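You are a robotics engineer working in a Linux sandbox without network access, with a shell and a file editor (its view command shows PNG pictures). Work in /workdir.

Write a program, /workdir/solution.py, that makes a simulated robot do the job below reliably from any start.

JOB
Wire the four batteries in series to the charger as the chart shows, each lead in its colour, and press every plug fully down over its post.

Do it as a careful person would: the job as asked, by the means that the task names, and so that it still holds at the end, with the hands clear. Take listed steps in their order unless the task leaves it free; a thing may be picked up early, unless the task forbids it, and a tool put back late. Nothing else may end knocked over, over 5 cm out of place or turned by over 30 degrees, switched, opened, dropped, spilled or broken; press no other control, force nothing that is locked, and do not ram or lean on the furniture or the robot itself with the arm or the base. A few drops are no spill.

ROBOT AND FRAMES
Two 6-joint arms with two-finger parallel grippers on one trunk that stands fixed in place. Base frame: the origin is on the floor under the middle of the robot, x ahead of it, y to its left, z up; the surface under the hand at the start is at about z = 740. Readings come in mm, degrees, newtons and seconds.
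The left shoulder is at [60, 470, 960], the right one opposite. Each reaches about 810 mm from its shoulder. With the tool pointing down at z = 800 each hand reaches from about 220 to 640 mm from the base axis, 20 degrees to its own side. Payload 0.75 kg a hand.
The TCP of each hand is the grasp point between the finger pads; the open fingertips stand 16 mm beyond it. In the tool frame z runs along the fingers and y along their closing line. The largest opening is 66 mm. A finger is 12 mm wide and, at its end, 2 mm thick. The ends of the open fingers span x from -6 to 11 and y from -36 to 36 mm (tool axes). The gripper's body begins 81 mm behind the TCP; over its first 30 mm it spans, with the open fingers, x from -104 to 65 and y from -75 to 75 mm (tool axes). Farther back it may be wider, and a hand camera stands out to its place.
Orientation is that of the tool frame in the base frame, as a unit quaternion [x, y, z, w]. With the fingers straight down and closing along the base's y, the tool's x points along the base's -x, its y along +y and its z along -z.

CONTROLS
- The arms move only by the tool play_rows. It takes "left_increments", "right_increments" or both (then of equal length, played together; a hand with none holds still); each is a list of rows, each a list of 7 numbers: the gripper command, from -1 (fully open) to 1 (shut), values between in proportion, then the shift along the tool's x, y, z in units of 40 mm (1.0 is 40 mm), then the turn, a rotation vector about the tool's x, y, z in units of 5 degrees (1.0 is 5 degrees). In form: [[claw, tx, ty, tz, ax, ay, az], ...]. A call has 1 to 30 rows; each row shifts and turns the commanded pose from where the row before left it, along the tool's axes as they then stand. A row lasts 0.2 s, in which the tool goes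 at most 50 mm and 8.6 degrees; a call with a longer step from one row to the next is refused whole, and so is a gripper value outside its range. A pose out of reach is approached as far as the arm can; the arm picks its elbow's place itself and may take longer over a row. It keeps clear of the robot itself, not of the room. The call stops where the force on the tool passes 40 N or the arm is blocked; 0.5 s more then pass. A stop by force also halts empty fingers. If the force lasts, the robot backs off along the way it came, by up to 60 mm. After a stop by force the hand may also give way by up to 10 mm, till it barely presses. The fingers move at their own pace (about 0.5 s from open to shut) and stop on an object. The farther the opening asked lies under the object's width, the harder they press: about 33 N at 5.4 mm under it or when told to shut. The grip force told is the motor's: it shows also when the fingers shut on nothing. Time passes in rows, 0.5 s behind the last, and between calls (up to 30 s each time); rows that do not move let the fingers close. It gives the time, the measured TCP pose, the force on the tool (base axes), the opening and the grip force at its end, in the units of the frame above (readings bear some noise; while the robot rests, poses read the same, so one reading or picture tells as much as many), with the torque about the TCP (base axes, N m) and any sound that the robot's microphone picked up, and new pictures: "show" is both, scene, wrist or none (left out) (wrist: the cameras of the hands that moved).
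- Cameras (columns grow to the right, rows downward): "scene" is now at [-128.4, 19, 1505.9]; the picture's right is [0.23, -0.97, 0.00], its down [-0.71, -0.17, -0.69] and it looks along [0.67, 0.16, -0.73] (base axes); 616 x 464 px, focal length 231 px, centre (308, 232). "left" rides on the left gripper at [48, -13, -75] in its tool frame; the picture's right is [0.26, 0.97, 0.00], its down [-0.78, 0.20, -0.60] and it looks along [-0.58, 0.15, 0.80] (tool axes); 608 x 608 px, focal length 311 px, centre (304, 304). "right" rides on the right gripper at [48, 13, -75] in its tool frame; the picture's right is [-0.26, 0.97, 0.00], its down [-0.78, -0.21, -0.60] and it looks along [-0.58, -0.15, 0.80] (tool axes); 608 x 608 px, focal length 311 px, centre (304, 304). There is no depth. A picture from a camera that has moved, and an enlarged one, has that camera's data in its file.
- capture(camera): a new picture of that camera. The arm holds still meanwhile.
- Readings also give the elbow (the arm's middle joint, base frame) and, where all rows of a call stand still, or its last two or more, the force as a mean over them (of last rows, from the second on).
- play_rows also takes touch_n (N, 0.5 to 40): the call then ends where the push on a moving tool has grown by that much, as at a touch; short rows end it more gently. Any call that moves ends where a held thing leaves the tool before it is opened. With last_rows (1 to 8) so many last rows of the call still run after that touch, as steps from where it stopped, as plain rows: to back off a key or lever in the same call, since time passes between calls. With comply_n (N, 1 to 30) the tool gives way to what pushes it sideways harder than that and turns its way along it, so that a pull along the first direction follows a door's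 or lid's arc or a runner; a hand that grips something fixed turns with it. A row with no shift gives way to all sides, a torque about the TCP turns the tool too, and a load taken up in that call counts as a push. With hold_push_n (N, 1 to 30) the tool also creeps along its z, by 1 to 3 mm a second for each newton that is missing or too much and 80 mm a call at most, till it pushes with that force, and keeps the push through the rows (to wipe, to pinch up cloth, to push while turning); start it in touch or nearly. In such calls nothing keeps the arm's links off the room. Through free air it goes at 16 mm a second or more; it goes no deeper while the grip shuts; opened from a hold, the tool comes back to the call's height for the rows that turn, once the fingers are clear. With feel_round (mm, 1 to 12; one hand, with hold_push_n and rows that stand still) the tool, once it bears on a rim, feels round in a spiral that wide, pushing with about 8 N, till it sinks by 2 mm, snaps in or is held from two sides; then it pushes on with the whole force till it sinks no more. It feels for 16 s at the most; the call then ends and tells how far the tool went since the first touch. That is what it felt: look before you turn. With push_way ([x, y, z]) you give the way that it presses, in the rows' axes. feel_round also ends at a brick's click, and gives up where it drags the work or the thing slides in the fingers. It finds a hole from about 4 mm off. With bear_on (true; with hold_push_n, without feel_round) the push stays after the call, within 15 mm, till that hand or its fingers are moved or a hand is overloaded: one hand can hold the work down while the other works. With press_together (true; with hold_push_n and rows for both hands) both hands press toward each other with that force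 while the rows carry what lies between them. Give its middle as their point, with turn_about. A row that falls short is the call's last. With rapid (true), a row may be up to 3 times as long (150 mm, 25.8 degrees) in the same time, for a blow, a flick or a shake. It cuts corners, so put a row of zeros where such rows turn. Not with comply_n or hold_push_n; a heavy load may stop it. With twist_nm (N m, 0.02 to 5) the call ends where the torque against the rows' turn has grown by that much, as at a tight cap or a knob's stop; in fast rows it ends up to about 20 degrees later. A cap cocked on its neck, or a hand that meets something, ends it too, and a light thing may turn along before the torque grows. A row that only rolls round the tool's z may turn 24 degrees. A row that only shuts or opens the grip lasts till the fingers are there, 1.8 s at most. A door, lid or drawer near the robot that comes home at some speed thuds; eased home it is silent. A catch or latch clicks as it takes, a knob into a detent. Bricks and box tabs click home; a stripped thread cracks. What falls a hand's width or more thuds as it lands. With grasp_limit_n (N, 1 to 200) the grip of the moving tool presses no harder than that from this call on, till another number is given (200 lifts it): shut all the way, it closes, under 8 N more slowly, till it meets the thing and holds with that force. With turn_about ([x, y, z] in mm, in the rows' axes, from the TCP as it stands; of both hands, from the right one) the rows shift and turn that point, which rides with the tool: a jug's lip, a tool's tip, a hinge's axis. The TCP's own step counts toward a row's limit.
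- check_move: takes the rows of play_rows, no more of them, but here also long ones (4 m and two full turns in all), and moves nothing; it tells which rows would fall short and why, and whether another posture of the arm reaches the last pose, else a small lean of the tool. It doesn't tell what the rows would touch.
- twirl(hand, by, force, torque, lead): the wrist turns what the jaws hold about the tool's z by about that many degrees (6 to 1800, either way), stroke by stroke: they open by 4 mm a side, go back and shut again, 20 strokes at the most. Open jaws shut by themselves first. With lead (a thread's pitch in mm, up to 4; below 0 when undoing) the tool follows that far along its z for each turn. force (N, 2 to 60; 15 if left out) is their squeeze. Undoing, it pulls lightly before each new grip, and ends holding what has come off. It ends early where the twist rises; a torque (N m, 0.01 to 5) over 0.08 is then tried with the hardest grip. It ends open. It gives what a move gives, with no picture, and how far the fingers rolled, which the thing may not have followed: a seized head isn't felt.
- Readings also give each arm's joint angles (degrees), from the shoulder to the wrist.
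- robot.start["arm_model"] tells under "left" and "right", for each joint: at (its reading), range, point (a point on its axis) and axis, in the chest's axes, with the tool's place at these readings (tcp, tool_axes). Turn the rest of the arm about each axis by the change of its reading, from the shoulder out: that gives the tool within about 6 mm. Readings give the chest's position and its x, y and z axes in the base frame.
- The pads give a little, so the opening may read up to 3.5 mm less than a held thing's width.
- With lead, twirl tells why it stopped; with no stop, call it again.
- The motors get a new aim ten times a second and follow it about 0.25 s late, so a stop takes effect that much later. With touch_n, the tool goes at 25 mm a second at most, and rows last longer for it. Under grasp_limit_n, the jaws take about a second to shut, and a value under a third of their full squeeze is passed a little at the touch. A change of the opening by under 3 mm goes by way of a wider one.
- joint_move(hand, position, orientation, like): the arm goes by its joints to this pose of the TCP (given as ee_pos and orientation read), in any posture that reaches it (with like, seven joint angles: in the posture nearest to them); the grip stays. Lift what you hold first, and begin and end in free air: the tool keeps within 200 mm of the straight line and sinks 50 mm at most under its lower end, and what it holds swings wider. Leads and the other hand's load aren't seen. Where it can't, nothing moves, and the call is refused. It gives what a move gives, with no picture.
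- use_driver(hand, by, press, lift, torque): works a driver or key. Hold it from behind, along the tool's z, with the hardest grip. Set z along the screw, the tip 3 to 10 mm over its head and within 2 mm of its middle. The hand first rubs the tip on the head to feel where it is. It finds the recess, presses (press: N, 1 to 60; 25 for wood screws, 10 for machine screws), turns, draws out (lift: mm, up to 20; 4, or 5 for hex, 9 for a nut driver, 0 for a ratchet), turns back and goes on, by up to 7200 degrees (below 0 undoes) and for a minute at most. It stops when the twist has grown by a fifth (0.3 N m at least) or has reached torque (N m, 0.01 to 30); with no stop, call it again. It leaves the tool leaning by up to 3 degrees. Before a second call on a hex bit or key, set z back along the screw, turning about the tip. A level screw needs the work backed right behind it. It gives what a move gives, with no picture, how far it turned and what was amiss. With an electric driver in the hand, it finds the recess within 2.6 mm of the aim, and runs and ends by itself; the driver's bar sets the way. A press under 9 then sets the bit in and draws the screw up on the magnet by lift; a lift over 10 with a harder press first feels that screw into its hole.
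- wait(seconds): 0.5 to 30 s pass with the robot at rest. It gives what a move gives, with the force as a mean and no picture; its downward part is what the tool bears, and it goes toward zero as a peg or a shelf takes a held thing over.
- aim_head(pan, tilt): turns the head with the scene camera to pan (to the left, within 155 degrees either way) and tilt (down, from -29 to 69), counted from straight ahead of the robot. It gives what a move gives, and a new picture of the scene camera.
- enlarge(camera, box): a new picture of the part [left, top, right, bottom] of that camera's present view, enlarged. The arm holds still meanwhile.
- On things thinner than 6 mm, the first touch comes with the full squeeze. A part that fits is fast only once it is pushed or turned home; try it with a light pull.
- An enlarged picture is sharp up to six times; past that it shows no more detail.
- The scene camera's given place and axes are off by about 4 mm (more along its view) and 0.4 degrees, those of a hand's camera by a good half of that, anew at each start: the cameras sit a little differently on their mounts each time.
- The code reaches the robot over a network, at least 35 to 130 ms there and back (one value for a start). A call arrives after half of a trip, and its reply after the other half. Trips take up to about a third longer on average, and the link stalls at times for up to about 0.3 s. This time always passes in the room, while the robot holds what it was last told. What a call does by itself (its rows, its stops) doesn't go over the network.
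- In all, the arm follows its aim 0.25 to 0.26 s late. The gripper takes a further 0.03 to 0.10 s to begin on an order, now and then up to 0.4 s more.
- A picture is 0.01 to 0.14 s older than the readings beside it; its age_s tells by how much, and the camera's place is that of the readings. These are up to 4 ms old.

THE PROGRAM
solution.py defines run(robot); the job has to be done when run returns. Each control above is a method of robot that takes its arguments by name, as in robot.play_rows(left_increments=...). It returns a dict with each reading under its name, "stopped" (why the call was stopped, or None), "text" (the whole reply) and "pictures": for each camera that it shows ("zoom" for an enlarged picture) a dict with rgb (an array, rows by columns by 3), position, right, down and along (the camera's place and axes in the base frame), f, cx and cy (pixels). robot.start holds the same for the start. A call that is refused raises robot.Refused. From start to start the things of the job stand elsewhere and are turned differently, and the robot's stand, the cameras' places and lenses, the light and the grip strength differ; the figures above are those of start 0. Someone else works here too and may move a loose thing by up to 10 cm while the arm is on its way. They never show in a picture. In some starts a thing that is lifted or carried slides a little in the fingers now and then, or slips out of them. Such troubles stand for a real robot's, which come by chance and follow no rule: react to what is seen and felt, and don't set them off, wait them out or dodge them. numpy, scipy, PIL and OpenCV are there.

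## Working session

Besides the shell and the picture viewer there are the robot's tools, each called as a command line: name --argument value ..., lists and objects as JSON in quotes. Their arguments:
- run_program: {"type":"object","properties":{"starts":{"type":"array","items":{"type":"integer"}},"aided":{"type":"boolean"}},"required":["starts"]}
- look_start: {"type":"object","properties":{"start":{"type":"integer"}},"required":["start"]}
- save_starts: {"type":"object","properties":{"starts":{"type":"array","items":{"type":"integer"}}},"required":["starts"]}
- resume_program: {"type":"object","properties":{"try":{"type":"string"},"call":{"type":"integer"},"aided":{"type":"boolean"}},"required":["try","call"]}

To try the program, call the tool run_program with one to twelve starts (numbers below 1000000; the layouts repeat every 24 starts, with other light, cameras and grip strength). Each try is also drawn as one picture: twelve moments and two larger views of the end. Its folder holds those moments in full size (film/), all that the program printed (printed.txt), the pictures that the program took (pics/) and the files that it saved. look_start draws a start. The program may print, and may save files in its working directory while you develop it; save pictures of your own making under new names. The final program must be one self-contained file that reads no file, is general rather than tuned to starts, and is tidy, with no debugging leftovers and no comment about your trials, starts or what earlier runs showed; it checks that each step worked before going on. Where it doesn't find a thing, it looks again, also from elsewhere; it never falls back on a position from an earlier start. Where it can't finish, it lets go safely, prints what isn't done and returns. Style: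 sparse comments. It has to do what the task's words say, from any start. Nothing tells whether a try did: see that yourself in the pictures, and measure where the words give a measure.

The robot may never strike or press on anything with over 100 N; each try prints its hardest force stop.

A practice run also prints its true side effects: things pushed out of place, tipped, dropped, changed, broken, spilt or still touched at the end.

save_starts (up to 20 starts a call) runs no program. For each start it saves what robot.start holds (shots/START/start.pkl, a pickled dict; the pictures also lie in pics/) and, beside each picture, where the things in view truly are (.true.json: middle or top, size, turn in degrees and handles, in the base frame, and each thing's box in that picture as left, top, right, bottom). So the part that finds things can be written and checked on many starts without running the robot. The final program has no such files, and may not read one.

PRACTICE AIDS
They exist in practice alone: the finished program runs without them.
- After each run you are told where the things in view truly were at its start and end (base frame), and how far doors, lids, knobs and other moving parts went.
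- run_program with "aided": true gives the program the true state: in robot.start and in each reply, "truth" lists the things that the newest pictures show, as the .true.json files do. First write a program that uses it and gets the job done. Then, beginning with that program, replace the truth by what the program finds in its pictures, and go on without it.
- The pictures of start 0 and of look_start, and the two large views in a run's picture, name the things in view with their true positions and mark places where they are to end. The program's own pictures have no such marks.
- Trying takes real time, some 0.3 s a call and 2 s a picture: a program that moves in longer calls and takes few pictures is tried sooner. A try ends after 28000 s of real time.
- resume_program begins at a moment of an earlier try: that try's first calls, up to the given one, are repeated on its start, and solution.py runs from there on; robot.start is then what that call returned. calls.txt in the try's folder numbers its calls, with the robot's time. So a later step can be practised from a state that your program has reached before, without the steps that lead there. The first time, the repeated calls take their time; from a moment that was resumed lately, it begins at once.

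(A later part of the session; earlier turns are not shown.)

```bash
cd /workdir && cat vis.py dev.py model.py
```

```text
from itertools import combinations

import cv2
import numpy as np
from scipy.spatial.transform import Rotation as Rot

# ---------------------------------------------------------------- geometry (mm, degrees, 4x4 poses)

UP = np.array([0.0, 0.0, 1.0])


def norm(v):
    return np.linalg.norm(v, axis=-1)


def unit(v):
    v = np.asarray(v, float)
    return v / (norm(v)[..., None] + 1e-12)


def ramp(x, lo, hi):
    return np.clip((x - lo) / (hi - lo), 0, 1)


def wrap(a):
    return (a + 180) % 360 - 180


def heading(v):
    return np.degrees(np.arctan2(v[..., 1], v[..., 0]))


def toward(azimuth):
    return turned(azimuth)[:3, 0]


def angle(a, b):
    return np.degrees(np.arccos(np.clip(unit(a) @ unit(b), -1, 1)))


def frame(R=np.eye(3), p=(0, 0, 0)):
    T = np.eye(4)
    T[:3, :3], T[:3, 3] = R, p
    return T


def turned(azimuth, p=(0, 0, 0), back=0.0):
    return frame(Rot.from_euler('ZY', [azimuth, -back], degrees=True).as_matrix(), p)


def ori(azimuth=0.0, tilt=0.0):
    """The tool pointing down, its tip swung by tilt toward azimuth."""
    return Rot.from_euler('ZY', [azimuth, 180 - tilt], degrees=True).as_matrix()


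def swing(a, b):
    return Rot.from_rotvec(unit(np.cross(a, b)) * angle(a, b), degrees=True).as_matrix()


def inv(T):
    return frame(T[:3, :3].T, -T[:3, :3].T @ T[:3, 3])


def apply(T, P):
    return np.asarray(P, float) @ T[:3, :3].T + T[:3, 3]


def shifted(T, d):
    return frame(T[:3, :3], T[:3, 3] + d)


def between(A, B, t):
    turn = Rot.from_matrix(A[:3, :3].T @ B[:3, :3]).as_rotvec()
    return frame(A[:3, :3] @ Rot.from_rotvec(turn * t).as_matrix(), A[:3, 3] + (B[:3, 3] - A[:3, 3]) * t)


def gap(A, B):
    return norm(A[:3, 3] - B[:3, 3]), np.degrees(Rot.from_matrix(A[:3, :3].T @ B[:3, :3]).magnitude())


def lathe(profile, n=36):
    around = np.arange(n) * 2 * np.pi / n
    return np.array([[r * np.cos(a), r * np.sin(a), z] for r, z in profile for a in around])


def box(x0, x1, y0, y1, z0, z1):
    return np.array([[x, y, z] for x in (x0, x1) for y in (y0, y1) for z in (z0, z1)], float)


def bevelled(a, b, z0, z1, c):
    return np.vstack([box(c - a, a - c, c - b, b - c, z0, z1), box(-a, a, c - b, b - c, z0 + c, z1 - c),
                      box(c - a, a - c, -b, b, z0 + c, z1 - c)])


def lattice(x0, x1, y0, y1, z0, z1, step=26):
    axes = [np.linspace(a, b, int(np.ceil((b - a) / step)) + 1) for a, b in ((x0, x1), (y0, y1), (z0, z1))]
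    return np.stack(np.meshgrid(*axes), -1).reshape(-1, 3)


# ---------------------------------------------------------------- fitting shapes to pictures

class View:
    """A white-balanced picture with its camera."""

    def __init__(self, pic):
        R = Rot.from_matrix(np.column_stack([pic['right'], pic['down'], pic['along']])).as_matrix()
        self.T = frame(R, pic['position'])
        self.f = float(pic['f'])
        self.c = np.array([pic['cx'], pic['cy']], float) - 0.5
        rgb = np.asarray(pic['rgb'])[:, :, :3].astype(np.float32)
        self.h, self.w = rgb.shape[:2]
        px = rgb[::4, ::4].reshape(-1, 3)
        hi, lo = px.max(1), px.min(1)
        pale = px[(hi - lo < 0.38 * hi) & (hi > 0.55 * np.percentile(hi, 90))]
        grey = np.median(pale, 0) if len(pale) > 50 else np.full(3, 150.0)
        self.rgb = rgb / grey.astype(np.float32)
        self.hidden = np.zeros((self.h, self.w), np.uint8)
        r, g, b = cv2.split(cv2.GaussianBlur(self.rgb, (0, 0), 0.7))
        hi = np.maximum(np.maximum(r, g), b)
        level = hi + 0.08
        sat = (hi - np.minimum(np.minimum(r, g), b)) / level
        self.map = {
            'green': ramp((g - np.maximum(r, b)) / level, 0.10, 0.30),
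            'red': ramp((r - np.maximum(g, b)) / level, 0.32, 0.50),
            'yellow': ramp((np.minimum(r, g) - b) / level, 0.22, 0.42) * ramp((r - g) / level, -0.15, -0.05),
            'black': ramp(hi, 0.50, 0.32) * ramp(sat, 0.38, 0.22),
            'grey': ramp(hi, 0.36, 0.52) * ramp(sat, 0.42, 0.22)}

    @property
    def eye(self):
        return self.T[:3, 3]

    def project(self, P):
        Q = (P - self.eye) @ self.T[:3, :3]
        return Q[..., :2] / np.maximum(Q[..., 2:], 1.0) * self.f + self.c

    def scale(self, p):
        return self.f / max((p - self.eye) @ self.T[:3, 2], 1.0)

    def ray(self, uv):
        d = (np.asarray(uv, float) - self.c) / self.f
        return unit(np.concatenate([d, np.ones_like(d[..., :1])], -1) @ self.T[:3, :3].T)

    def on_plane(self, uv, z):
        d = self.ray(uv)
        return self.eye + d * (z - self.eye[2]) / d[..., 2:]

    def mask(self, *bodies, grow=0):
        mask = np.zeros_like(self.hidden)
        for P in bodies:
            P = P[(P - self.eye) @ self.T[:3, 2] > 4]
            if len(P) > 2:
                hull = cv2.convexHull(np.clip(self.project(P) * 4, -2e4, 2e4).astype(np.int32))
                cv2.fillConvexPoly(mask, hull, 1, shift=2)
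                if grow:
                    cv2.polylines(mask, [hull], True, 1, 2 * grow, shift=2)
        return mask


def sample(img, uv):
    uv = uv.astype(np.float32)
    return cv2.remap(img, uv[..., 0], uv[..., 1], cv2.INTER_LINEAR, borderMode=cv2.BORDER_REPLICATE)


def outline(view, P, spacing=3.0):
    """Points on the silhouette of the convex body P, and their outward normals in the picture."""
    if ((P - view.eye) @ view.T[:3, 2]).min() < 15:
        return np.zeros((0, 3)), np.zeros((0, 2))
    uv = view.project(P)
    this = cv2.convexHull(uv.astype(np.float32), returnPoints=False)[:, 0]
    following = np.roll(this, -1)
    edge = uv[following] - uv[this]
    length = norm(edge) + 1e-9
    ends = np.cumsum(length)
    n = int(np.clip(ends[-1] / spacing, 8, 300))
    s = (np.arange(n) + 0.5) * ends[-1] / n
    k = np.searchsorted(ends, s)
    t = (1 - (ends[k] - s) / length[k])[:, None]
    points = P[this[k]] * (1 - t) + P[following[k]] * t
    normals = unit(edge[k][:, ::-1] * [1, -1])
    return points, normals * np.sign(np.sum(normals * (view.project(points) - uv[this].mean(0)), 1))[:, None]


def find_edges(view, uv, normals, inside, outside, reach):
    """Offset along each normal to the nearest step out of the inside colour, and its strength."""
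    steps = np.arange(-reach - 4, reach + 5)
    grid = uv[:, None] + steps[None, :, None] * normals[:, None]

    def fall(colour):
        m = sample(view.map[colour], grid)
        return (m[:, 1:-7] + m[:, 2:-6] + m[:, 3:-5] - m[:, 5:-3] - m[:, 6:-2] - m[:, 7:-1]) / 3

    score = np.minimum(fall(inside), -fall(outside)) if outside else fall(inside)
    blocked = sample(view.hidden, grid)
    score *= (blocked[:, 1:-7] == 0) & (blocked[:, 7:-1] == 0)
    offsets = steps[4:-4]
    best = np.argmax(score * (1 - 0.4 * (offsets / (reach + 1)) ** 2), 1)
    at = uv + offsets[best][:, None] * normals
    fine = np.arange(-3, 3.01, 0.5)
    profile = sample(view.rgb, at[:, None] + fine[None, :, None] * normals[:, None])
    slope = np.einsum('nkc,nc->nk', np.diff(profile, axis=1), profile[:, -1] - profile[:, 0])
    slope = np.maximum(slope, 0) ** 2 + 1e-12
    shift = slope @ (fine[:-1] + 0.25) / slope.sum(1)
    return offsets[best] + shift, ramp(score[np.arange(len(uv)), best], 0.3, 0.6)


def match(view, parts, T, pivot, reach, joined):
    """Edge offsets along the model's outline, their weights, and how they change with its pose."""
    found = [np.zeros((0, 8))]
    bodies = [apply(T, part[0]) for part in parts]
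    for body, (_, inside, outside) in zip(bodies, parts):
        points, normals = outline(view, body)
        uv = view.project(points)
        keep = (uv > 4).all(1) & (uv < [view.w - 5, view.h - 5]).all(1)
        if keep.any():
            keep &= sample(view.hidden, uv[None])[0] == 0
        for other in bodies if joined else ():
            if other is not body:
                hull = cv2.convexHull(view.project(other).astype(np.float32))
                keep &= np.array([cv2.pointPolygonTest(hull, tuple(p), True) < -1.5 for p in uv], bool)
        if keep.any():
            points, normals = points[keep], normals[keep]
            offset, weight = find_edges(view, uv[keep], normals, inside, outside, reach)
            q = (points - view.eye) @ view.T[:3, :3]
            push = np.column_stack([normals, -np.sum(normals * q[:, :2], 1) / q[:, 2]]) * view.f / q[:, 2:]
            push = push @ view.T[:3, :3].T
            found.append(np.column_stack([push, np.cross(points - pivot, push), offset, weight]))
    found = np.vstack(found)
    return found[:, :6], found[:, 6], found[:, 7]


def fit(views, parts, poses, slack, reaches, pivot=(0, 0, 0), starts=None, joined=False):
    """Move a model till its outline lies on the edges in the pictures.

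    It has one orientation, but a place of its own in each view. slack is how far (mm, degrees) it may
    be from the given poses. Returns the new poses and, for each view, the points matched and looked for.
    """
    n = len(views)
    now = list(starts or poses)
    prior = np.diag(np.append(np.full(3 * n, slack[0]), np.radians(np.ones(3) * slack[1])) ** -2.0)
    for reach in reaches:
        centres = [apply(T, pivot) for T in now]
        terms = [match(view, parts, T, c, reach, joined) for view, T, c in zip(views, now, centres)]
        J = np.vstack([np.hstack([np.kron(np.eye(n)[i], t[0][:, :3]), t[0][:, 3:]]) for i, t in enumerate(terms)])
        offset, weight = (np.concatenate([t[k] for t in terms]) for k in (1, 2))
        drift = np.concatenate([c - apply(T, pivot) for c, T in zip(centres, poses)]
                               + [Rot.from_matrix(now[0][:3, :3] @ poses[0][:3, :3].T).as_rotvec()])
        step = np.zeros(3 * n + 3)
        for width in reach / np.arange(1, 5):
            trust = weight / (1 + ((offset - J @ step) / max(width, 0.6)) ** 2) ** 2
            step = np.linalg.solve(J.T @ (J * trust[:, None]) + prior, J.T @ (trust * offset) - prior @ drift)
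        R = Rot.from_rotvec(step[-3:]).as_matrix()
        now = [frame(R, c + d - R @ c) @ T for T, c, d in zip(now, centres, step.reshape(-1, 3))]
    hits = np.split(weight * np.exp(-(offset - J @ step) ** 2), np.cumsum([len(t[1]) for t in terms])[:-1])
    return now, np.array([[h.sum(), len(h)] for h in hits])


def align(view, parts, T, span):
    """Turn T about the camera to where, within span pixels, its edges match best."""
    size, pad = 2 * span + 1, 2 * span + 8
    soft = {name: np.pad(cv2.GaussianBlur(view.map[name], (0, 0), 1.5) * (view.hidden == 0), pad)
            for name in {name for part in parts for name in part[1:] if name}}

    def window(name, p):
        x, y = np.round(p).astype(int) + pad - span
        return soft[name][y:y + size, x:x + size]

    score, spots = np.zeros((size, size), np.float32), []
    for P, inside, outside in parts:
        points, normals = outline(view, apply(T, P), 5)
        for p, n in zip(view.project(points), 3 * normals):
            if -span < p[0] < view.w + span and -span < p[1] < view.h + span:
                score += window(inside, p - n) * (window(outside, p + n) if outside else 1 - window(inside, p + n))
                spots.append(p)
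    if not spots:
        return T
    k = np.arange(-span, span + 1) / span
    score *= 1 - 0.15 * (k[:, None] ** 2 + k[None] ** 2)
    y, x = np.unravel_index(score.argmax(), score.shape)
    middle = np.median(spots, 0)
    R = swing(view.ray(middle), view.ray(middle + [x - span, y - span]))
    return frame(R, view.eye - R @ view.eye) @ T


DEBUG = 1
STEPS = 4
import time
np.set_printoptions(precision=1, suppress=True, linewidth=220)
LOG = open('log.txt', 'w')
def log(*a):
    print('%5.0f' % time.process_time(), *a, file=LOG, flush=True)
def desc(T): return 'p%s tilt %.0f boot %.0f/%.0f' % (T[:3, 3], angle(T[:3, 2], UP), heading(T[:3, 0]), 90 - angle(T[:3, 0], UP))

# ---------------------------------------------------------------- the things

TABLE = 740.0
TOP = 93.0  # battery lids above the table
SEAT = TOP + 17  # middle of a plug that is home
SPAN = 220.0  # a stretched lead, from plug to plug

# The rack's frame: origin on the table under its middle, x to the rear, y to the left.
BATTERIES = (142.5, 47.5, -47.5, -142.5)
POSTS = {'charger +': (0.0, 235.0), 'charger -': (0.0, -235.0),
         **{f'{n} {sign}': (x, y) for n, y in enumerate(BATTERIES, 1) for sign, x in (('-', -42.0), ('+', 42.0))}}

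# The chart, from right to left so that no lead arches over a post still to be used; nearer post first.
CHART = [('black', 'charger -', '4 -'), ('yellow', '3 -', '4 +'), ('yellow', '2 -', '3 +'),
         ('yellow', '1 -', '2 +'), ('red', 'charger +', '1 +')]

BLOCKS = np.array([[-56, 56, -177, 177, 0, TOP], [-10, 10, -205, 205, 0, TOP + 5], [-23, 23, 214, 256, 0, TOP],
                   [-23, 23, -256, -214, 0, TOP], [110, 260, -125, 125, 0, 85], [-66, 66, -190, 190, 0, 19],
                   [-72, 72, -276, 276, 0, 4]])


def rack_parts():
    """Convex parts of the rack, each with its colour and the colour around it."""
    post = lathe([(4.96, 2), (4.96, 13.9), (4.35, 15.3), (2.9, 15.95)], 24)
    collar = lathe([(12.4, 0), (12.4, 1.95)])
    marks = (box(-40.5, -35.8, -28.4, -18.8, 0, 0), box(37.8, 48, -24.9, -22.5, 0, 0),
             box(41.7, 44.1, -28.9, -18.6, 0, 0), box(-55.4, -55.4, -17.1, 17.1, -62.4, -27.9),
             box(-9.2, 8.4, -34, 34, 2.9, 3.6))
    parts = [(post + [x, y, TOP], 'grey', None) for x, y in POSTS.values()]
    for y in BATTERIES:
        lid = np.array([0, y, TOP])
        parts += [(collar + lid + [-42, 0, 0], 'black', 'green'), (collar + lid + [42, 0, 0], 'red', 'green'),
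                  (bevelled(55.5, 34.35, -25, 0, 1.8) + lid, 'green', None)]
        parts += [(mark + lid, 'grey', 'green') for mark in marks]
    return parts + [(box(-22.5, -22.5, -244, -226, TOP - 30.1, TOP - 21.5), 'grey', 'black')]


RACK = rack_parts()

# A plug's frame: origin in its middle, z to its top, x along the boot where the cable leaves it.
PLUG = lathe([(10.4, -15), (11, -14.2), (11, 13.2), (10.5, 14.5), (9.2, 15)])
BOOT = lathe([(4.7, 9), (3.0, 20.5)], 16)[:, [2, 0, 1]] - [0, 0, 3]

FINGER = np.array([[x, y, 15.67] for x in (-4.8, 5.16) for y in (0.05, 1.64)]
                  + [[x, y, -32] for x in (-21.19, 15.28) for y in (4.41, 20.81)])
FINGER_ROOT = np.array([[x, y, z] for x, z in ((-28, -50), (22, -48), (20, -62), (-20, -62)) for y in (5.5, 32)])


def fingers(width, shape=FINGER):
    return [(shape + [0, width / 2, 0]) * [1, side, 1] for side in (1, -1)]


def plug_parts(colour):
    return [(PLUG, colour, None), (BOOT, colour, None)]


def seat(post, boot=0.0):
    return turned(boot, (*POSTS[post], SEAT))


def resting_height(plug):
    return TABLE + 15 * abs(plug[2, 2]) + 11 * norm(plug[:2, 2])
```

```bash
cd /workdir && cat see.py kin.py
```

```text
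# ---------------------------------------------------------------- finding the rack, plugs and leads

def find_rack(view):
    """The rack's pose in a view of the whole bench, or None."""
    v, u = np.nonzero(view.map['green'] > 0.5)
    P = view.on_plane(np.column_stack([u, v]), TABLE + TOP)
    P = P[(P[:, 0] < 700) & (abs(P[:, 1]) < 400)]
    if len(P) < 500:
        return None
    near = P[P[:, 0] < np.percentile(P[:, 0], 60)]
    T = turned(-np.degrees(np.arctan(np.polyfit(near[:, 1], near[:, 0], 1)[0])),
               (np.median(P[:, 0]) + 25, np.mean(np.percentile(near[:, 1], (2, 98))), TABLE))
    T = align(view, RACK, T, 45)
    (T,), score = fit([view], RACK, [T], (20, 3), (14, 10, 8, 5, 3, 2, 2), (0, 0, TOP))
    return T if score[0, 0] > 0.2 * score[0, 1] else None


def blobs(view, colour, radius, allowed):
    """Middles of the patches of a colour that are as thick as a plug, whose radius is given in pixels."""
    mask = ((view.map[colour] > 0.5) & (view.hidden == 0)).astype(np.uint8)
    _, labels, stats, _ = cv2.connectedComponentsWithStats(1 - mask, connectivity=4)
    mask |= (stats[:, cv2.CC_STAT_AREA] < 1.2 * radius ** 2)[labels]
    depth = cv2.distanceTransform(mask, cv2.DIST_L2, 5)
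    weight = cv2.GaussianBlur(depth, (0, 0), 0.4 * radius) * (depth > 0.62 * radius) * allowed
    spots = []
    while weight.max() > 0 and len(spots) < 16:
        v, u = np.unravel_index(weight.argmax(), weight.shape)
        if depth[v, u] < 1.7 * radius:
            spots.append(np.array([u, v], float))
        cv2.circle(weight, (int(u), int(v)), int(1.6 * depth[v, u]) + 1, 0, -1)
    return spots


def blotchiness(view, T):
    """Near 0 where the shading is even along the plug's side and over its end, as it should be."""
    eye = apply(inv(T), view.eye)
    sides = heading(eye) + np.arange(-60, 61, 12)
    lines = [np.linspace((0, 0, -13), (0, 0, 13), 14) + 11 * toward(a) for a in sides]
    if abs(eye[2]) > 15 + 0.15 * norm(eye):
        lines += [lathe([(r, np.copysign(15, eye[2]))], 14) for r in (8.8, 8, 7.2)]
    uv = view.project(apply(T, np.array(lines)))
    light = np.where(sample(view.hidden, uv) == 0, sample(view.rgb, uv).sum(-1), np.nan)
    light = light[np.isfinite(light).sum(1) > 4]
    if not len(light):
        return 1.0
    spread = np.nanmean(abs(light - np.nanmedian(light))) + 0.01
    return np.nanmean(abs(light - np.nanmedian(light, 1)[:, None])) / spread


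def fit_plug(views, centres, colour):
    """Poses of a plug that may lie any way up near the given centres, and the share of its outline seen."""
    def refined(parts, R, places, reaches):
        poses, score = fit(views, parts, [frame(R, p) for p in centres], (8, 40), reaches,
                           starts=[frame(R, p) for p in places], joined=True)
        return np.mean(score[:, 0] / (score[:, 1] + 6)), poses, np.sum(score @ [1, -0.5])

    def coloured(poses, P):
        total = 0
        for view, T in zip(views, poses):
            uv = view.project(apply(T, P))
            told = sample(view.hidden | view.mask(apply(T, PLUG), grow=1), uv) == 0
            total = total + np.where(told, sample(view.map[colour], uv), 0.7).mean(1)
        return total

    parts = plug_parts(colour)
    reach = int(np.clip(4 * views[-1].scale(centres[-1]), 5, 14))
    leans = [(0, 0)] + [(a, 45) for a in range(0, 360, 60)] + [(a, 90) for a in range(0, 180, 45)]
    bodies = [refined(parts[:1], turned(a, back=b)[:3, :3], centres, (reach, reach // 2, 3, 2)) for a, b in leans]
    bodies.sort(key=lambda body: -body[0])
    around = np.arange(0, 360, 10)
    cables = np.array([apply(turned(a), [[x, 0, -3] for x in range(13, 31, 2)]) for a in around])
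    tried, results = [], []
    for share, poses, _ in bodies:
        axis = poses[0][:3, 2]
        if share < 0.7 * bodies[0][0] or len(tried) == 3 or any(abs(axis @ a) > 0.96 for a in tried):
            continue
        tried.append(axis)
        for flip in (0, 180):
            turn = [T @ turned(0, back=flip) for T in poses]
            if turn[0][2, 2] < -0.6:
                continue
            votes = coloured(turn, cables)
            for _ in range(3):
                a = around[votes.argmax()]
                votes[abs(wrap(around - a)) < 35] = 0
                R = (turn[0] @ turned(a))[:3, :3]
                results.append(refined(parts, R, [T[:3, 3] for T in poses], (4, 3, 2, 2)))
    if not results:
        return bodies[0][1], 0.0

    def merit(result):
        _, poses, edges = result
        uneven = np.mean([blotchiness(view, T) for view, T in zip(views, poses)])
        return edges * (1 - 0.4 * uneven + 0.03 * poses[0][2, 2] + 0.06 * (poses[0][2, 2] > 0.98))

    share, poses, _ = max(results, key=merit)
    return poses, share


def trace(view, colour, A, B):
    """The best way for a cable from plug A to plug B through the picture, and the share of it in colour."""
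    a, b = apply(A, (21, 0, -3)), apply(B, (21, 0, -3))
    t = np.linspace(0, 1, 37)[:, None]
    curves = [(1 - t) ** 3 * a + 3 * t * (1 - t) ** 2 * (a + k * A[:3, 0]) + 3 * t * t * (1 - t) * (b + k * B[:3, 0])
              + t ** 3 * b for k in range(30, 170, 10)]
    curve = min(curves, key=lambda P: abs(norm(np.diff(P, axis=0)).sum() - (SPAN - 42)))
    uv = view.project(curve)
    normals = unit(np.gradient(uv, axis=0))[:, ::-1] * [1, -1]
    aside = np.arange(-40, 41) * view.scale(a)
    grid = uv[:, None] + aside[None, :, None] * normals[:, None]
    seen = sample(cv2.GaussianBlur(view.map[colour], (0, 0), 1.0), grid)
    jump = np.subtract.outer(np.arange(81), np.arange(81))
    total, back = -0.1 * (np.arange(81) - 40.0) ** 2, []
    for row in seen[1:]:
        options = total[None] - 0.012 * jump ** 2
        back.append(options.argmax(1))
        total = options.max(1) + row
    path = [np.argmax(total - 0.1 * (np.arange(81) - 40.0) ** 2)]
    for came in back[::-1]:
        path.insert(0, came[path[0]])
    rows = np.arange(len(uv))
    way = grid[rows, path]
    length = norm(np.diff(view.on_plane(way, curve[:, 2:]), axis=0)).sum()
    steps = np.diff(curve, axis=0)
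    bend = np.max(norm(np.diff(unit(steps), axis=0)) / norm(steps[1:]))
    return way, seen[rows, path].mean() - ramp(abs(length - (SPAN - 42)), 25, 100) - 0.4 * ramp(bend, 0.08, 0.3)


class Plug:
    def __init__(self, colour, pose, post=None):
        self.colour, self.pose, self.post = colour, pose, post
        self.mate = None  # the plug at the cable's other end
        self.way = self.cable = None  # the cable in the picture and on the table
        self.sights = []  # views of the plug, each with where its middle is in it

    @property
    def at(self):
        return self.pose[:3, 3]

    def balls(self):
        """Spheres (x, y, z, radius) that fill the plug and its boot."""
        spheres = ((0, 0, 4, 15), (0, 0, -4, 15), (19, 0, -3, 4), (29, 0, -3, 3))
        return [np.append(apply(self.pose, s[:3]), s[3]) for s in spheres]


def loose_plugs(view, rack, colour, most):
    """The plugs of a colour that lie on the table."""
    P = view.on_plane(np.dstack(np.meshgrid(np.arange(view.w), np.arange(view.h))), TABLE + 15)
    allowed = (P[..., 0] > 255) & (P[..., 0] < rack[0, 3] + 90) & (abs(P[..., 1]) < 620)
    view.hidden = view.mask(*(apply(rack, box(*block)) for block in BLOCKS[:5]), grow=2)
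    found = []
    for spot in blobs(view, colour, 11 * view.scale(np.array([400, 0, TABLE])), allowed):
        (pose,), share = fit_plug([view], [view.on_plane(spot, TABLE + 15)], colour)
        pose[:3, 3] = view.on_plane(view.project(pose[:3, 3]), resting_height(pose))
        found.append((share, Plug(colour, pose)))
        found[-1][1].sights = [(view, pose[:3, 3].copy())]
    plugs = []
    for share, plug in sorted(found, key=lambda f: -f[0]):
        if share > 0.35 and all(norm(plug.at - other.at) > 17 for other in plugs):
            plugs.append(plug)
            plug.share = share
    return plugs[:most]


def pair_up(view, plugs):
    """Give each plug the mate that its cable leads to."""
    links = {(a, b): trace(view, a.colour, a.pose, b.pose) for a, b in combinations(plugs, 2)
             if a.colour == b.colour and not (a.post and b.post) and norm(a.at - b.at) < SPAN + 20}

    def best(rest):
        if len(rest) < 2:
            return 0, []
        options = [best(rest[1:])]
        for b in rest[1:]:
            if (rest[0], b) in links:
                total, pairs = best([p for p in rest[1:] if p is not b])
                options.append((total + links[rest[0], b][1] + 1.5, pairs + [(rest[0], b)]))
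        return max(options, key=lambda option: option[0])

    for a, b in best(plugs)[1]:
        a.mate, b.mate = b, a
        a.way, b.way = links[a, b][0], links[a, b][0][::-1]
        a.cable = b.cable = view.on_plane(a.way, TABLE + 5)


def lies_under(view, a, b):
    """Whether the lead of plug a passes under that of plug b."""
    def fine(way):
        return np.column_stack([np.interp(np.arange(0, len(way) - 1, 0.2), np.arange(len(way)), c) for c in way.T])

    mine, theirs = fine(a.way), fine(b.way)
    apart = norm(mine[:, None] - theirs[None])
    close = apart.min(1) < 2.0
    if not close.any():
        return False
    i = np.nonzero(close)[0]
    j = apart[i].argmin(1)
    if a.colour == b.colour:
        # A cable is highest next to its plugs.
        return np.minimum(j, len(theirs) - j).min() < np.minimum(i, len(mine) - i).min()
    spots = (mine[i] + theirs[j])[None] / 2
    return sample(view.map[b.colour], spots).mean() > sample(view.map[a.colour], spots).mean()


# ---------------------------------------------------------------- the arms

class Chain:
    """Waist, shoulder, elbow and a ball wrist; angles in degrees."""

    def __init__(self, model, chest):
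        points = np.array(model['point'], float)
        self.shoulder = apply(chest, points[1])
        self.upper = norm(points[3] - points[1])
        self.fore = norm(points[5] - points[3])
        self.hand = norm(np.array(model['tcp']) - points[5])

    def forward(self, q):
        upper = Rot.from_euler('ZY', q[:2], degrees=True).as_matrix()
        fore = Rot.from_euler('ZY', [q[0], q[1] + q[2]], degrees=True).as_matrix()
        R = fore @ Rot.from_euler('ZYZ', q[3:], degrees=True).as_matrix()
        return frame(R, self.shoulder + self.upper * upper[:, 2] + self.fore * fore[:, 2] + self.hand * R[:, 2])

    def solve(self, T):
        w = T[..., :3, 3] - self.hand * T[..., :3, 2] - self.shoulder
        waist = np.arctan2(w[..., 1], w[..., 0])
        d = norm(w)
        elbow = np.arccos(np.clip((d * d - self.upper ** 2 - self.fore ** 2) / (2 * self.upper * self.fore), -1, 1))
        shoulder = np.arccos(w[..., 2] / d) - np.arctan2(self.fore * np.sin(elbow), self.upper + self.fore * np.cos(elbow))
        back = Rot.from_euler('ZY', np.stack([waist, shoulder + elbow], -1).reshape(-1, 2)).inv().as_matrix()
        M = back.reshape(T[..., :3, :3].shape) @ T[..., :3, :3]
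        return np.degrees(np.stack([waist, shoulder, elbow, np.arctan2(M[..., 1, 2], M[..., 0, 2]),
                                    np.arccos(np.clip(M[..., 2, 2], -1, 1)), np.arctan2(M[..., 2, 1], -M[..., 2, 0])], -1))

    def margin(self, T):
        """Degrees left to the nearest joint limit, or the like for a stretched arm."""
        q = self.solve(T)
        spare = self.upper + self.fore - norm(T[..., :3, 3] - self.hand * T[..., :3, 2] - self.shoulder)
        left = np.minimum(q - [-110, -60, 0, -120, 14, -172], [110, 80, 155, 120, 124, 172] - q)
        return np.minimum(left.min(-1), (spare - 5) / 2.5)
```

```bash
cd /workdir && cat arm.py plan.py
```

```text
class Retry(Exception):
    """A step did not work out: let go, look again and plan anew."""


class Arm:
    """One arm. Goals are poses of its fingers in the world as the head camera sees it."""

    def __init__(self, robot, side):
        self.robot, self.side, self.reply = robot, side, robot.start
        chest = frame(np.array(self.reply['chest axes']).T, self.reply['chest position'])
        self.chain = Chain(self.reply['arm_model'][side], chest)
        self.rest = frame(ori(), (380, 560 if side == 'left' else -560, 1010))
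        self.command = self.reading
        self.claw = -1.0
        self.skew, self.offset = np.eye(3), np.zeros(3)  # how the tool truly stands against its reading
        self.tips = frame(p=(2.8, 0, 0.9))  # the fingers as the hand's camera sees them, in the tool's frame
        self.camera = inv(self.reading) @ View(self.reply['pictures'][side]).T
        # How far each joint trails its command when falling and when rising; learnt on the way.
        self.lag = np.array([[-0.15, -1.3, -0.35, -0.3, -0.4, -0.1], [0.15, 0.4, 0.5, 0.3, 0.2, 0.1]])
        self.held = None  # the pose of a plug in the fingers

    @property
    def reading(self):
        return frame(Rot.from_quat(self.reply[self.side + '_orientation']).as_matrix(), self.reply[self.side + '_ee_pos'])

    @property
    def hand(self):
        return self.true(self.reading) @ self.tips

    @property
    def width(self):
        return self.reply[self.side + '_width']

    @property
    def push(self):
        return self.reply[self.side + '_ft_force'][2]

    def true(self, reading):
        return frame(self.skew @ reading[:3, :3], reading[:3, 3] + self.offset)

    def tool(self, hands):
        T = hands @ inv(self.tips)
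        T[..., :3, :3] = self.skew.T @ T[..., :3, :3]
        T[..., :3, 3] -= self.offset
        return T

    def correct(self, change, reading=None):
        reading = self.reading if reading is None else reading
        T = change @ self.true(reading)
        self.skew, self.offset = T[:3, :3] @ reading[:3, :3].T, T[:3, 3] - reading[:3, 3]

    def joints(self, hands):
        return self.chain.solve(self.tool(hands))

    def margin(self, hands):
        return self.chain.margin(self.tool(hands))

    def play(self, poses, show=None):
        rows, last = [], self.command
        for T in poses:
            shift, turn = gap(last, T)
            n = int(max(shift / 45, turn / 8)) + 1
            for S in [between(last, T, (i + 1) / n) for i in range(n)]:
                D = inv(last) @ S
                row = [self.claw, *D[:3, 3] / 40, *Rot.from_matrix(D[:3, :3]).as_rotvec(degrees=True) / 5]
                rows.append([float(x) for x in row])
                last = S
        self.command = last
        for i in range(0, len(rows), 30):
            extra = {'show': show} if show else {}
            self.reply = self.robot.play_rows(**{self.side + '_increments': rows[i:i + 30]}, **extra)
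            if self.reply['stopped']:
                self.command = self.reading
                raise Retry(f"the {self.side} arm stopped: {self.reply['stopped']}")
        if self.held is not None and self.width < 12:
            raise Retry('the plug slipped out of the fingers')

    def move(self, *goals, step=20.0):
        """Straight lines through the goals, with each joint led by as much as its friction holds it back."""
        last = self.reading
        q = begin = mark = self.chain.solve(last)
        lead = self.chain.solve(self.command) - q
        poses, run = [], np.zeros(6)
        for goal in self.tool(np.array(goals)):
            shift, turn = gap(last, goal)
            n = int(max(shift / step, turn / 6.5)) + 1
            for i in range(n):
                q = self.chain.solve(between(last, goal, (i + 1) / n))
                d = q - mark
                want = np.where(d > 0, self.lag[1], self.lag[0])
                if shift < 8 and len(goals) == 1:
                    want = np.where(d > 0, np.maximum(want, lead), np.minimum(want, lead))
                lead = lead + (want - lead) * ramp(abs(d), 0.03, 0.15)
                run = np.where(abs(d) > 0.1, np.where(d * run > 0, run + d, d), run)
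                mark = np.where(abs(d) > 0.1, q, mark)
                poses.append(self.chain.forward(q + lead))
            last = goal
        self.play(poses + poses[-1:])
        now = self.chain.solve(self.reading)
        for j in np.nonzero((abs(run) > 2) | (abs(run) > 0.3) & ((now - begin) * run > 0.1))[0]:
            way = int(run[j] > 0)
            self.lag[way, j] += 0.5 * np.clip(q[j] + lead[j] - now[j] - self.lag[way, j], -1, 1)

    def nudge(self, d, rows=2):
        """Shift the command alone, to press or pull."""
        self.play([shifted(self.command, d * (i + 1) / rows) for i in range(rows)])

    def sweep(self, start, goal, track=None):
        """Poses from start to goal, turning as the joints would so that none runs into its limit."""
        q0, q1 = self.joints(start), self.joints(goal)
        n = int(max(abs(q1 - q0).max() / 5.5, gap(start, goal)[0] / 35)) + 2
        poses = []
        for t in np.arange(1, n + 1) / n:
            T = self.true(self.chain.forward(q0 + (q1 - q0) * t)) @ self.tips
            poses.append(frame(T[:3, :3], track(t) if track else between(start, goal, t)[:3, 3]))
        return poses

    def within_reach(self, T):
        """T, drawn toward the shoulder as far as need be."""
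        back = unit((self.chain.shoulder - T[:3, 3]) * [1, 1, 0])
        tries = np.array([shifted(T, back * d) for d in range(0, 200, 10)])
        return tries[np.argmax(self.margin(tries) > 1)]

    def travel(self, goal):
        """Up, across above everything on the bench, and down to the goal."""
        start, end = (self.within_reach(shifted(T, UP * max(TABLE + 215 - T[2, 3], 0))) for T in (self.hand, goal))
        low = gap(self.hand, goal)
        if low[0] < 45 and low[1] < 25:
            self.move(goal)
        else:
            self.move(start, *self.sweep(start, end), goal, step=40)

    def park(self):
        if gap(self.hand, self.rest)[0] > 50:
            self.travel(self.rest)

    def grip(self, claw):
        self.claw = claw
        self.play([self.command] * 4)

    def view(self, picture):
        view = View(picture)
        view.reading = self.reading
        view.T = self.true(self.reading) @ self.camera
        shapes = fingers(self.width) + fingers(self.width, np.vstack([FINGER[4:], FINGER_ROOT]))
        view.hidden = view.mask(*(apply(self.hand, P) for P in shapes), grow=2)
        return view

    def look(self):
        self.play([self.command], show='wrist')
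        return self.view(self.reply['pictures'][self.side])

    def find_fingers(self, picture):
        view = View(picture)
        view.T = self.camera
        parts = [(P, 'black', None) for P in fingers(self.width)]
        (tips,), score = fit([view], parts, [self.tips], (3, 0.2), (12, 8, 5, 3, 2), view.eye,
                             [align(view, parts, self.tips, 35)])
        log('   tips', self.side, tips[:3, 3], score)
        if score[0, 0] < 0.3 * score[0, 1]:
            return False
        self.tips = tips
        return True

    def find_rack(self, view, rack, span, pivot=(0, 0, TOP)):
        """Correct the arm's idea of the world by where the rack is seen."""
        start = align(view, RACK, rack, span) if span else rack
        (seen,), score = fit([view], RACK, [rack], (10, 2.5), (14, 10, 8, 5, 3, 2, 2), pivot, [start])
        log('   rack', self.side, apply(seen, pivot) - apply(rack, pivot), Rot.from_matrix(seen[:3, :3] @ rack[:3, :3].T).as_rotvec(degrees=True), score)
        if score[0, 0] < 60:
            return False
        self.correct(rack @ inv(seen), view.reading)
        log('   CAL', self.side, *np.round([*self.chain.solve(view.reading), *self.offset, *Rot.from_matrix(self.skew).as_rotvec(degrees=True)], 2))
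        view.T = rack @ inv(seen) @ view.T
        return True


# ---------------------------------------------------------------- planning

def grips():
    """Ways to hold a plug, as the fingers' frame in the plug's, and the cost of each."""
    frames, costs = [], []
    for azimuth in range(0, 360, 10):
        aside = abs(wrap(2 * azimuth)) / 2
        # With the boot under a finger only the plug's top can be held.
        height, depth, cost = (3, 7, (aside / 40) ** 2) if aside <= 30 else (9, 11, 4)
        for tilt in range(-30, 61, 5):
            R = ori(azimuth, tilt)
            frames.append(frame(R, UP * height - depth * R[:, 2]))
            costs.append(cost + ((tilt - 30) / 22) ** 2)
    return np.array(frames), np.array(costs)


GRIPS, GRIP_COST = grips()
AROUND = np.arange(-180, 180, 10)
OPEN, OPEN_CLAW = 46.0, -0.4
LAID = 185.0  # how far from its seated mate a free plug is left
HANG = 270.0  # a plug this high above the table has its mate hanging free
TIPS = np.vstack([P[:4] * (1 - t) + P[4:] * t for P in fingers(OPEN) + fingers(21) for t in (0, 0.3)])
BODY = np.vstack([P[:4] * (1 - t) + P[4:] * t for P in fingers(OPEN) for t in (0.65, 1)] + fingers(OPEN, FINGER_ROOT)
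                 + [lattice(-15, 15, -75, 75, -77, -77), lattice(35, 65, -30, 30, -79, -79),
                    lattice(65, 65, -30, 30, -110, -110), lattice(-115, -60, -21, 21, -95, -95),
                    lattice(-115, -115, -21, 21, -135, -135)])


def yaw(T):
    """Which way a plug's boot would point if it were stood up."""
    return heading(swing(T[:3, 2], UP) @ T[:3, 0])


class Plan:
    """One pick and place: to a post, or to a spot on the table. goal is the plug's pose at the end."""

    def __init__(self, cost, arm, plug, grip, goal, post=None):
        self.cost, self.arm, self.plug, self.grip, self.goal, self.post = cost, arm, plug, grip, goal, post


class Planner:
    def __init__(self, arms, rack):
        self.arms, self.rack = arms, rack
        self.plugs, self.tables = [], {}

    def update(self, plugs):
        self.plugs, self.tables = plugs, {}

    def post(self, name):
        return apply(self.rack, (*POSTS[name], SEAT))

    def room(self, P, plugs=(), blocks=BLOCKS):
        """Distance of points from the table, the rack and the plugs."""
        Q = apply(inv(self.rack), P).astype(np.float32)
        d = Q[..., 2].copy()
        for block in blocks.astype(np.float32):
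            d = np.minimum(d, norm(np.maximum(np.maximum(block[::2] - Q, Q - block[1::2]), 0)))
        for plug in plugs:
            for ball in plug.balls():
                d = np.minimum(d, norm(P - ball[:3]) - ball[3])
        return d

    def risk(self, arm, hands, plugs):
        """Cost of hand poses: it grows near joint limits and near things."""
        margin = arm.margin(hands)
        ok = margin > 0
        cost = np.where(ok, 3 * ramp(margin, 14, 0) ** 2, np.inf)
        for P, least, enough in ((TIPS, 0.1, 5), (BODY, 4, 20)):
            T = hands[ok]
            if len(T):
                near = [p for p in plugs if norm(T[:, :3, 3] - p.at).min() < norm(P).max() + 50]
                d = self.room(P @ np.swapaxes(T[:, :3, :3], 1, 2) + T[:, None, :3, 3], near).min(1)
                cost[ok] += np.where(d > least, 4 * ramp(d, enough, least) ** 2, np.inf)
                ok = np.isfinite(cost)
        return cost

    def take(self, arm, plug):
        """Cost of each grip on a plug where it lies; the one that the hand is ready for comes cheaper."""
        hands = plug.pose @ GRIPS
        cost = GRIP_COST + self.risk(arm, hands, [p for p in self.plugs if p is not plug])
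        cost[arm.margin(frame(p=UP * 50) @ hands) < 0] = np.inf
        if norm(arm.hand[:3, 3] - plug.at) < 110:
            cost -= 0.8 * ramp(np.einsum('nij,ij->n', hands[:, :3, :3], arm.hand[:3, :3]), 2.5, 3)
        return cost

    def put(self, arm, post, grips=None):
        """Cost of holding a plug on a post, by the way its boot points and by grip."""
        if grips is None:
            if (arm, post) not in self.tables:
                self.tables[arm, post] = self.put(arm, post, GRIPS)
            return self.tables[arm, post]
        hands = np.array([turned(a, self.post(post)) for a in AROUND])[:, None] @ grips[None]
        cost = self.risk(arm, hands, [p for p in self.plugs if p.post and p.post != post])
        cost[arm.margin(frame(p=UP * 50) @ hands) < 0] = np.inf
        cameras = (hands @ inv(arm.tips) @ arm.camera)[..., None, :3, :]
        rays = apply(self.rack, lattice(-55, 55, -176, 176, TOP, TOP)) - UP * 25 - cameras[..., 3]
        in_view = np.sum(unit(rays) * cameras[..., 2], -1) > 0.72
        return cost + 5 * ramp(np.sum(in_view * ramp(norm(rays), 330, 150), -1), 14, 2)

    def closing(self, arm, pose, anchor, post, hands, put):
        """Cost of bringing a lead's second plug from pose to a post, the first being home at anchor."""
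        ends = np.array([turned(a, self.post(post)) for a in AROUND])[:, None] @ (inv(pose) @ hands)[None]
        before, after = heading(anchor[:3, 3] - pose[:3, 3]), heading(anchor[:3, 3] - self.post(post))
        bow = wrap(AROUND - after)
        natural = wrap(after - before) + bow - wrap(yaw(pose) - before)
        change = arm.joints(ends) - arm.joints(hands)
        rough = change[..., 0] - change[..., 5]
        turn = rough + wrap(heading(ends[..., :3, 1]) - heading(hands[..., :3, 1]) - rough)
        best_bow = np.clip(-wrap(yaw(anchor) - after - 180), -55, 55)
        # The wrist has to turn the way that does not wind the cable up.
        return np.where(abs(turn - natural[:, None]) < 150, put + (((bow - best_bow) / 45) ** 2)[:, None], np.inf)

    def second(self, plug, post):
        plans = []
        for arm in self.arms:
            cost = self.take(arm, plug) + self.closing(arm, plug.pose, plug.mate.pose, post, plug.pose @ GRIPS,
                                                       self.put(arm, post))
            a, g = np.unravel_index(cost.argmin(), cost.shape)
            plans.append(Plan(cost[a, g], arm, plug, GRIPS[g], turned(AROUND[a], self.post(post)), post))
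        return min(plans, key=lambda plan: plan.cost)

    def outlook(self, post, other):
        """For each way that a lead may be laid from a post, the cost of taking its free plug on to the other."""
        if (post, other) not in self.tables:
            costs = np.full(len(AROUND), np.inf)
            for i, a in enumerate(AROUND):
                anchor = turned(a, self.post(post))
                spot = np.append(apply(anchor, (LAID, 0, 0))[:2], TABLE + 17)
                if self.room(spot + UP * 70, (), BLOCKS[:5]) < 55 or spot[0] > self.rack[0, 3]:
                    continue
                ways = []
                for pose in (turned(a + 180, spot, back) for back in (30, 55, 70)):
                    hands = pose @ GRIPS
                    ways.append(min(np.min(GRIP_COST + self.risk(arm, hands, [Plug(None, anchor)])
                                           + self.closing(arm, pose, anchor, other, hands, self.put(arm, other)))
                                    for arm in self.arms if np.isfinite(self.put(arm, other)).any()))
                costs[i] = np.mean(np.minimum(ways, 12))
            self.tables[post, other] = (2 * costs + np.minimum(np.roll(costs, 1), 9) + np.minimum(np.roll(costs, -1), 9)) / 4
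        return self.tables[post, other]

    def clutter(self, P, plug):
        """Cost of laying a lead along the points P among the other loose leads."""
        others = [p for p in self.plugs if p not in (plug, plug.mate) and not p.post]
        cost = 0.0
        if others:
            cost += 8 * ramp(min(norm((P - p.at)[:, :2]).min() for p in others), 65, 25) ** 2
            cables = [p.cable for p in others if p.mate]
            if cables:
                cost += 2.5 * ramp(norm((P[:, None] - np.vstack(cables))[..., :2]).min(), 28, 10)
        return cost + 20 * ramp(P[:, 0].min(), 315, 280)

    def first(self, plug, post, other):
        here = self.post(post)
        laying = self.outlook(post, other) + [
            self.clutter(here + np.outer((LAID - 10, LAID + 25), toward(a)), plug) for a in AROUND]
        plans = []
        for arm in self.arms:
            high = np.array([turned(a, here + toward(a) * (LAID - 40) + UP * (HANG - SEAT)) for a in AROUND])
            stretch = 4 * ramp(arm.margin(high[:, None] @ GRIPS[None]), 2, -12)
            cost = self.take(arm, plug) + self.put(arm, post) + stretch + laying[:, None]
            a, g = np.unravel_index(cost.argmin(), cost.shape)
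            plans.append(Plan(cost[a, g], arm, plug, GRIPS[g], turned(AROUND[a], here), post))
        return min(plans, key=lambda plan: plan.cost)

    def aside(self, plug, near):
        """Lay a lead out afresh, both plugs upright, on a free part of the table near a given point."""
        spots = []
        for x in range(320, 471, 25):
            for y in range(-450, 451, 50):
                for a in (-110, -90, -70, 70, 90, 110):
                    line = np.array([x, y, TABLE + 15]) + np.outer(np.linspace(0, SPAN, 12), toward(a))
                    cost = norm((line.mean(0) - near)[:2]) / 100 + 10 * ramp(self.room(line + UP * 60).min(), 70, 40)
                    spots.append((cost + 2 * self.clutter(line, plug), turned(a, line[0])))
        spots = sorted(spots, key=lambda spot: spot[0])[:30]
        others = [p for p in self.plugs if p not in (plug, plug.mate)]
        plans = []
        for arm in self.arms:
            take = self.take(arm, plug)
            for cost, goal in spots:
                high = frame(p=goal[:3, 0] * (SPAN - 40) + UP * HANG) @ goal @ GRIPS
                cost = cost + take + self.risk(arm, goal @ GRIPS, others) + 4 * ramp(arm.margin(high), 2, -12)
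                plans.append(Plan(cost.min(), arm, plug, GRIPS[cost.argmin()], goal))
        return min(plans, key=lambda plan: plan.cost)
```

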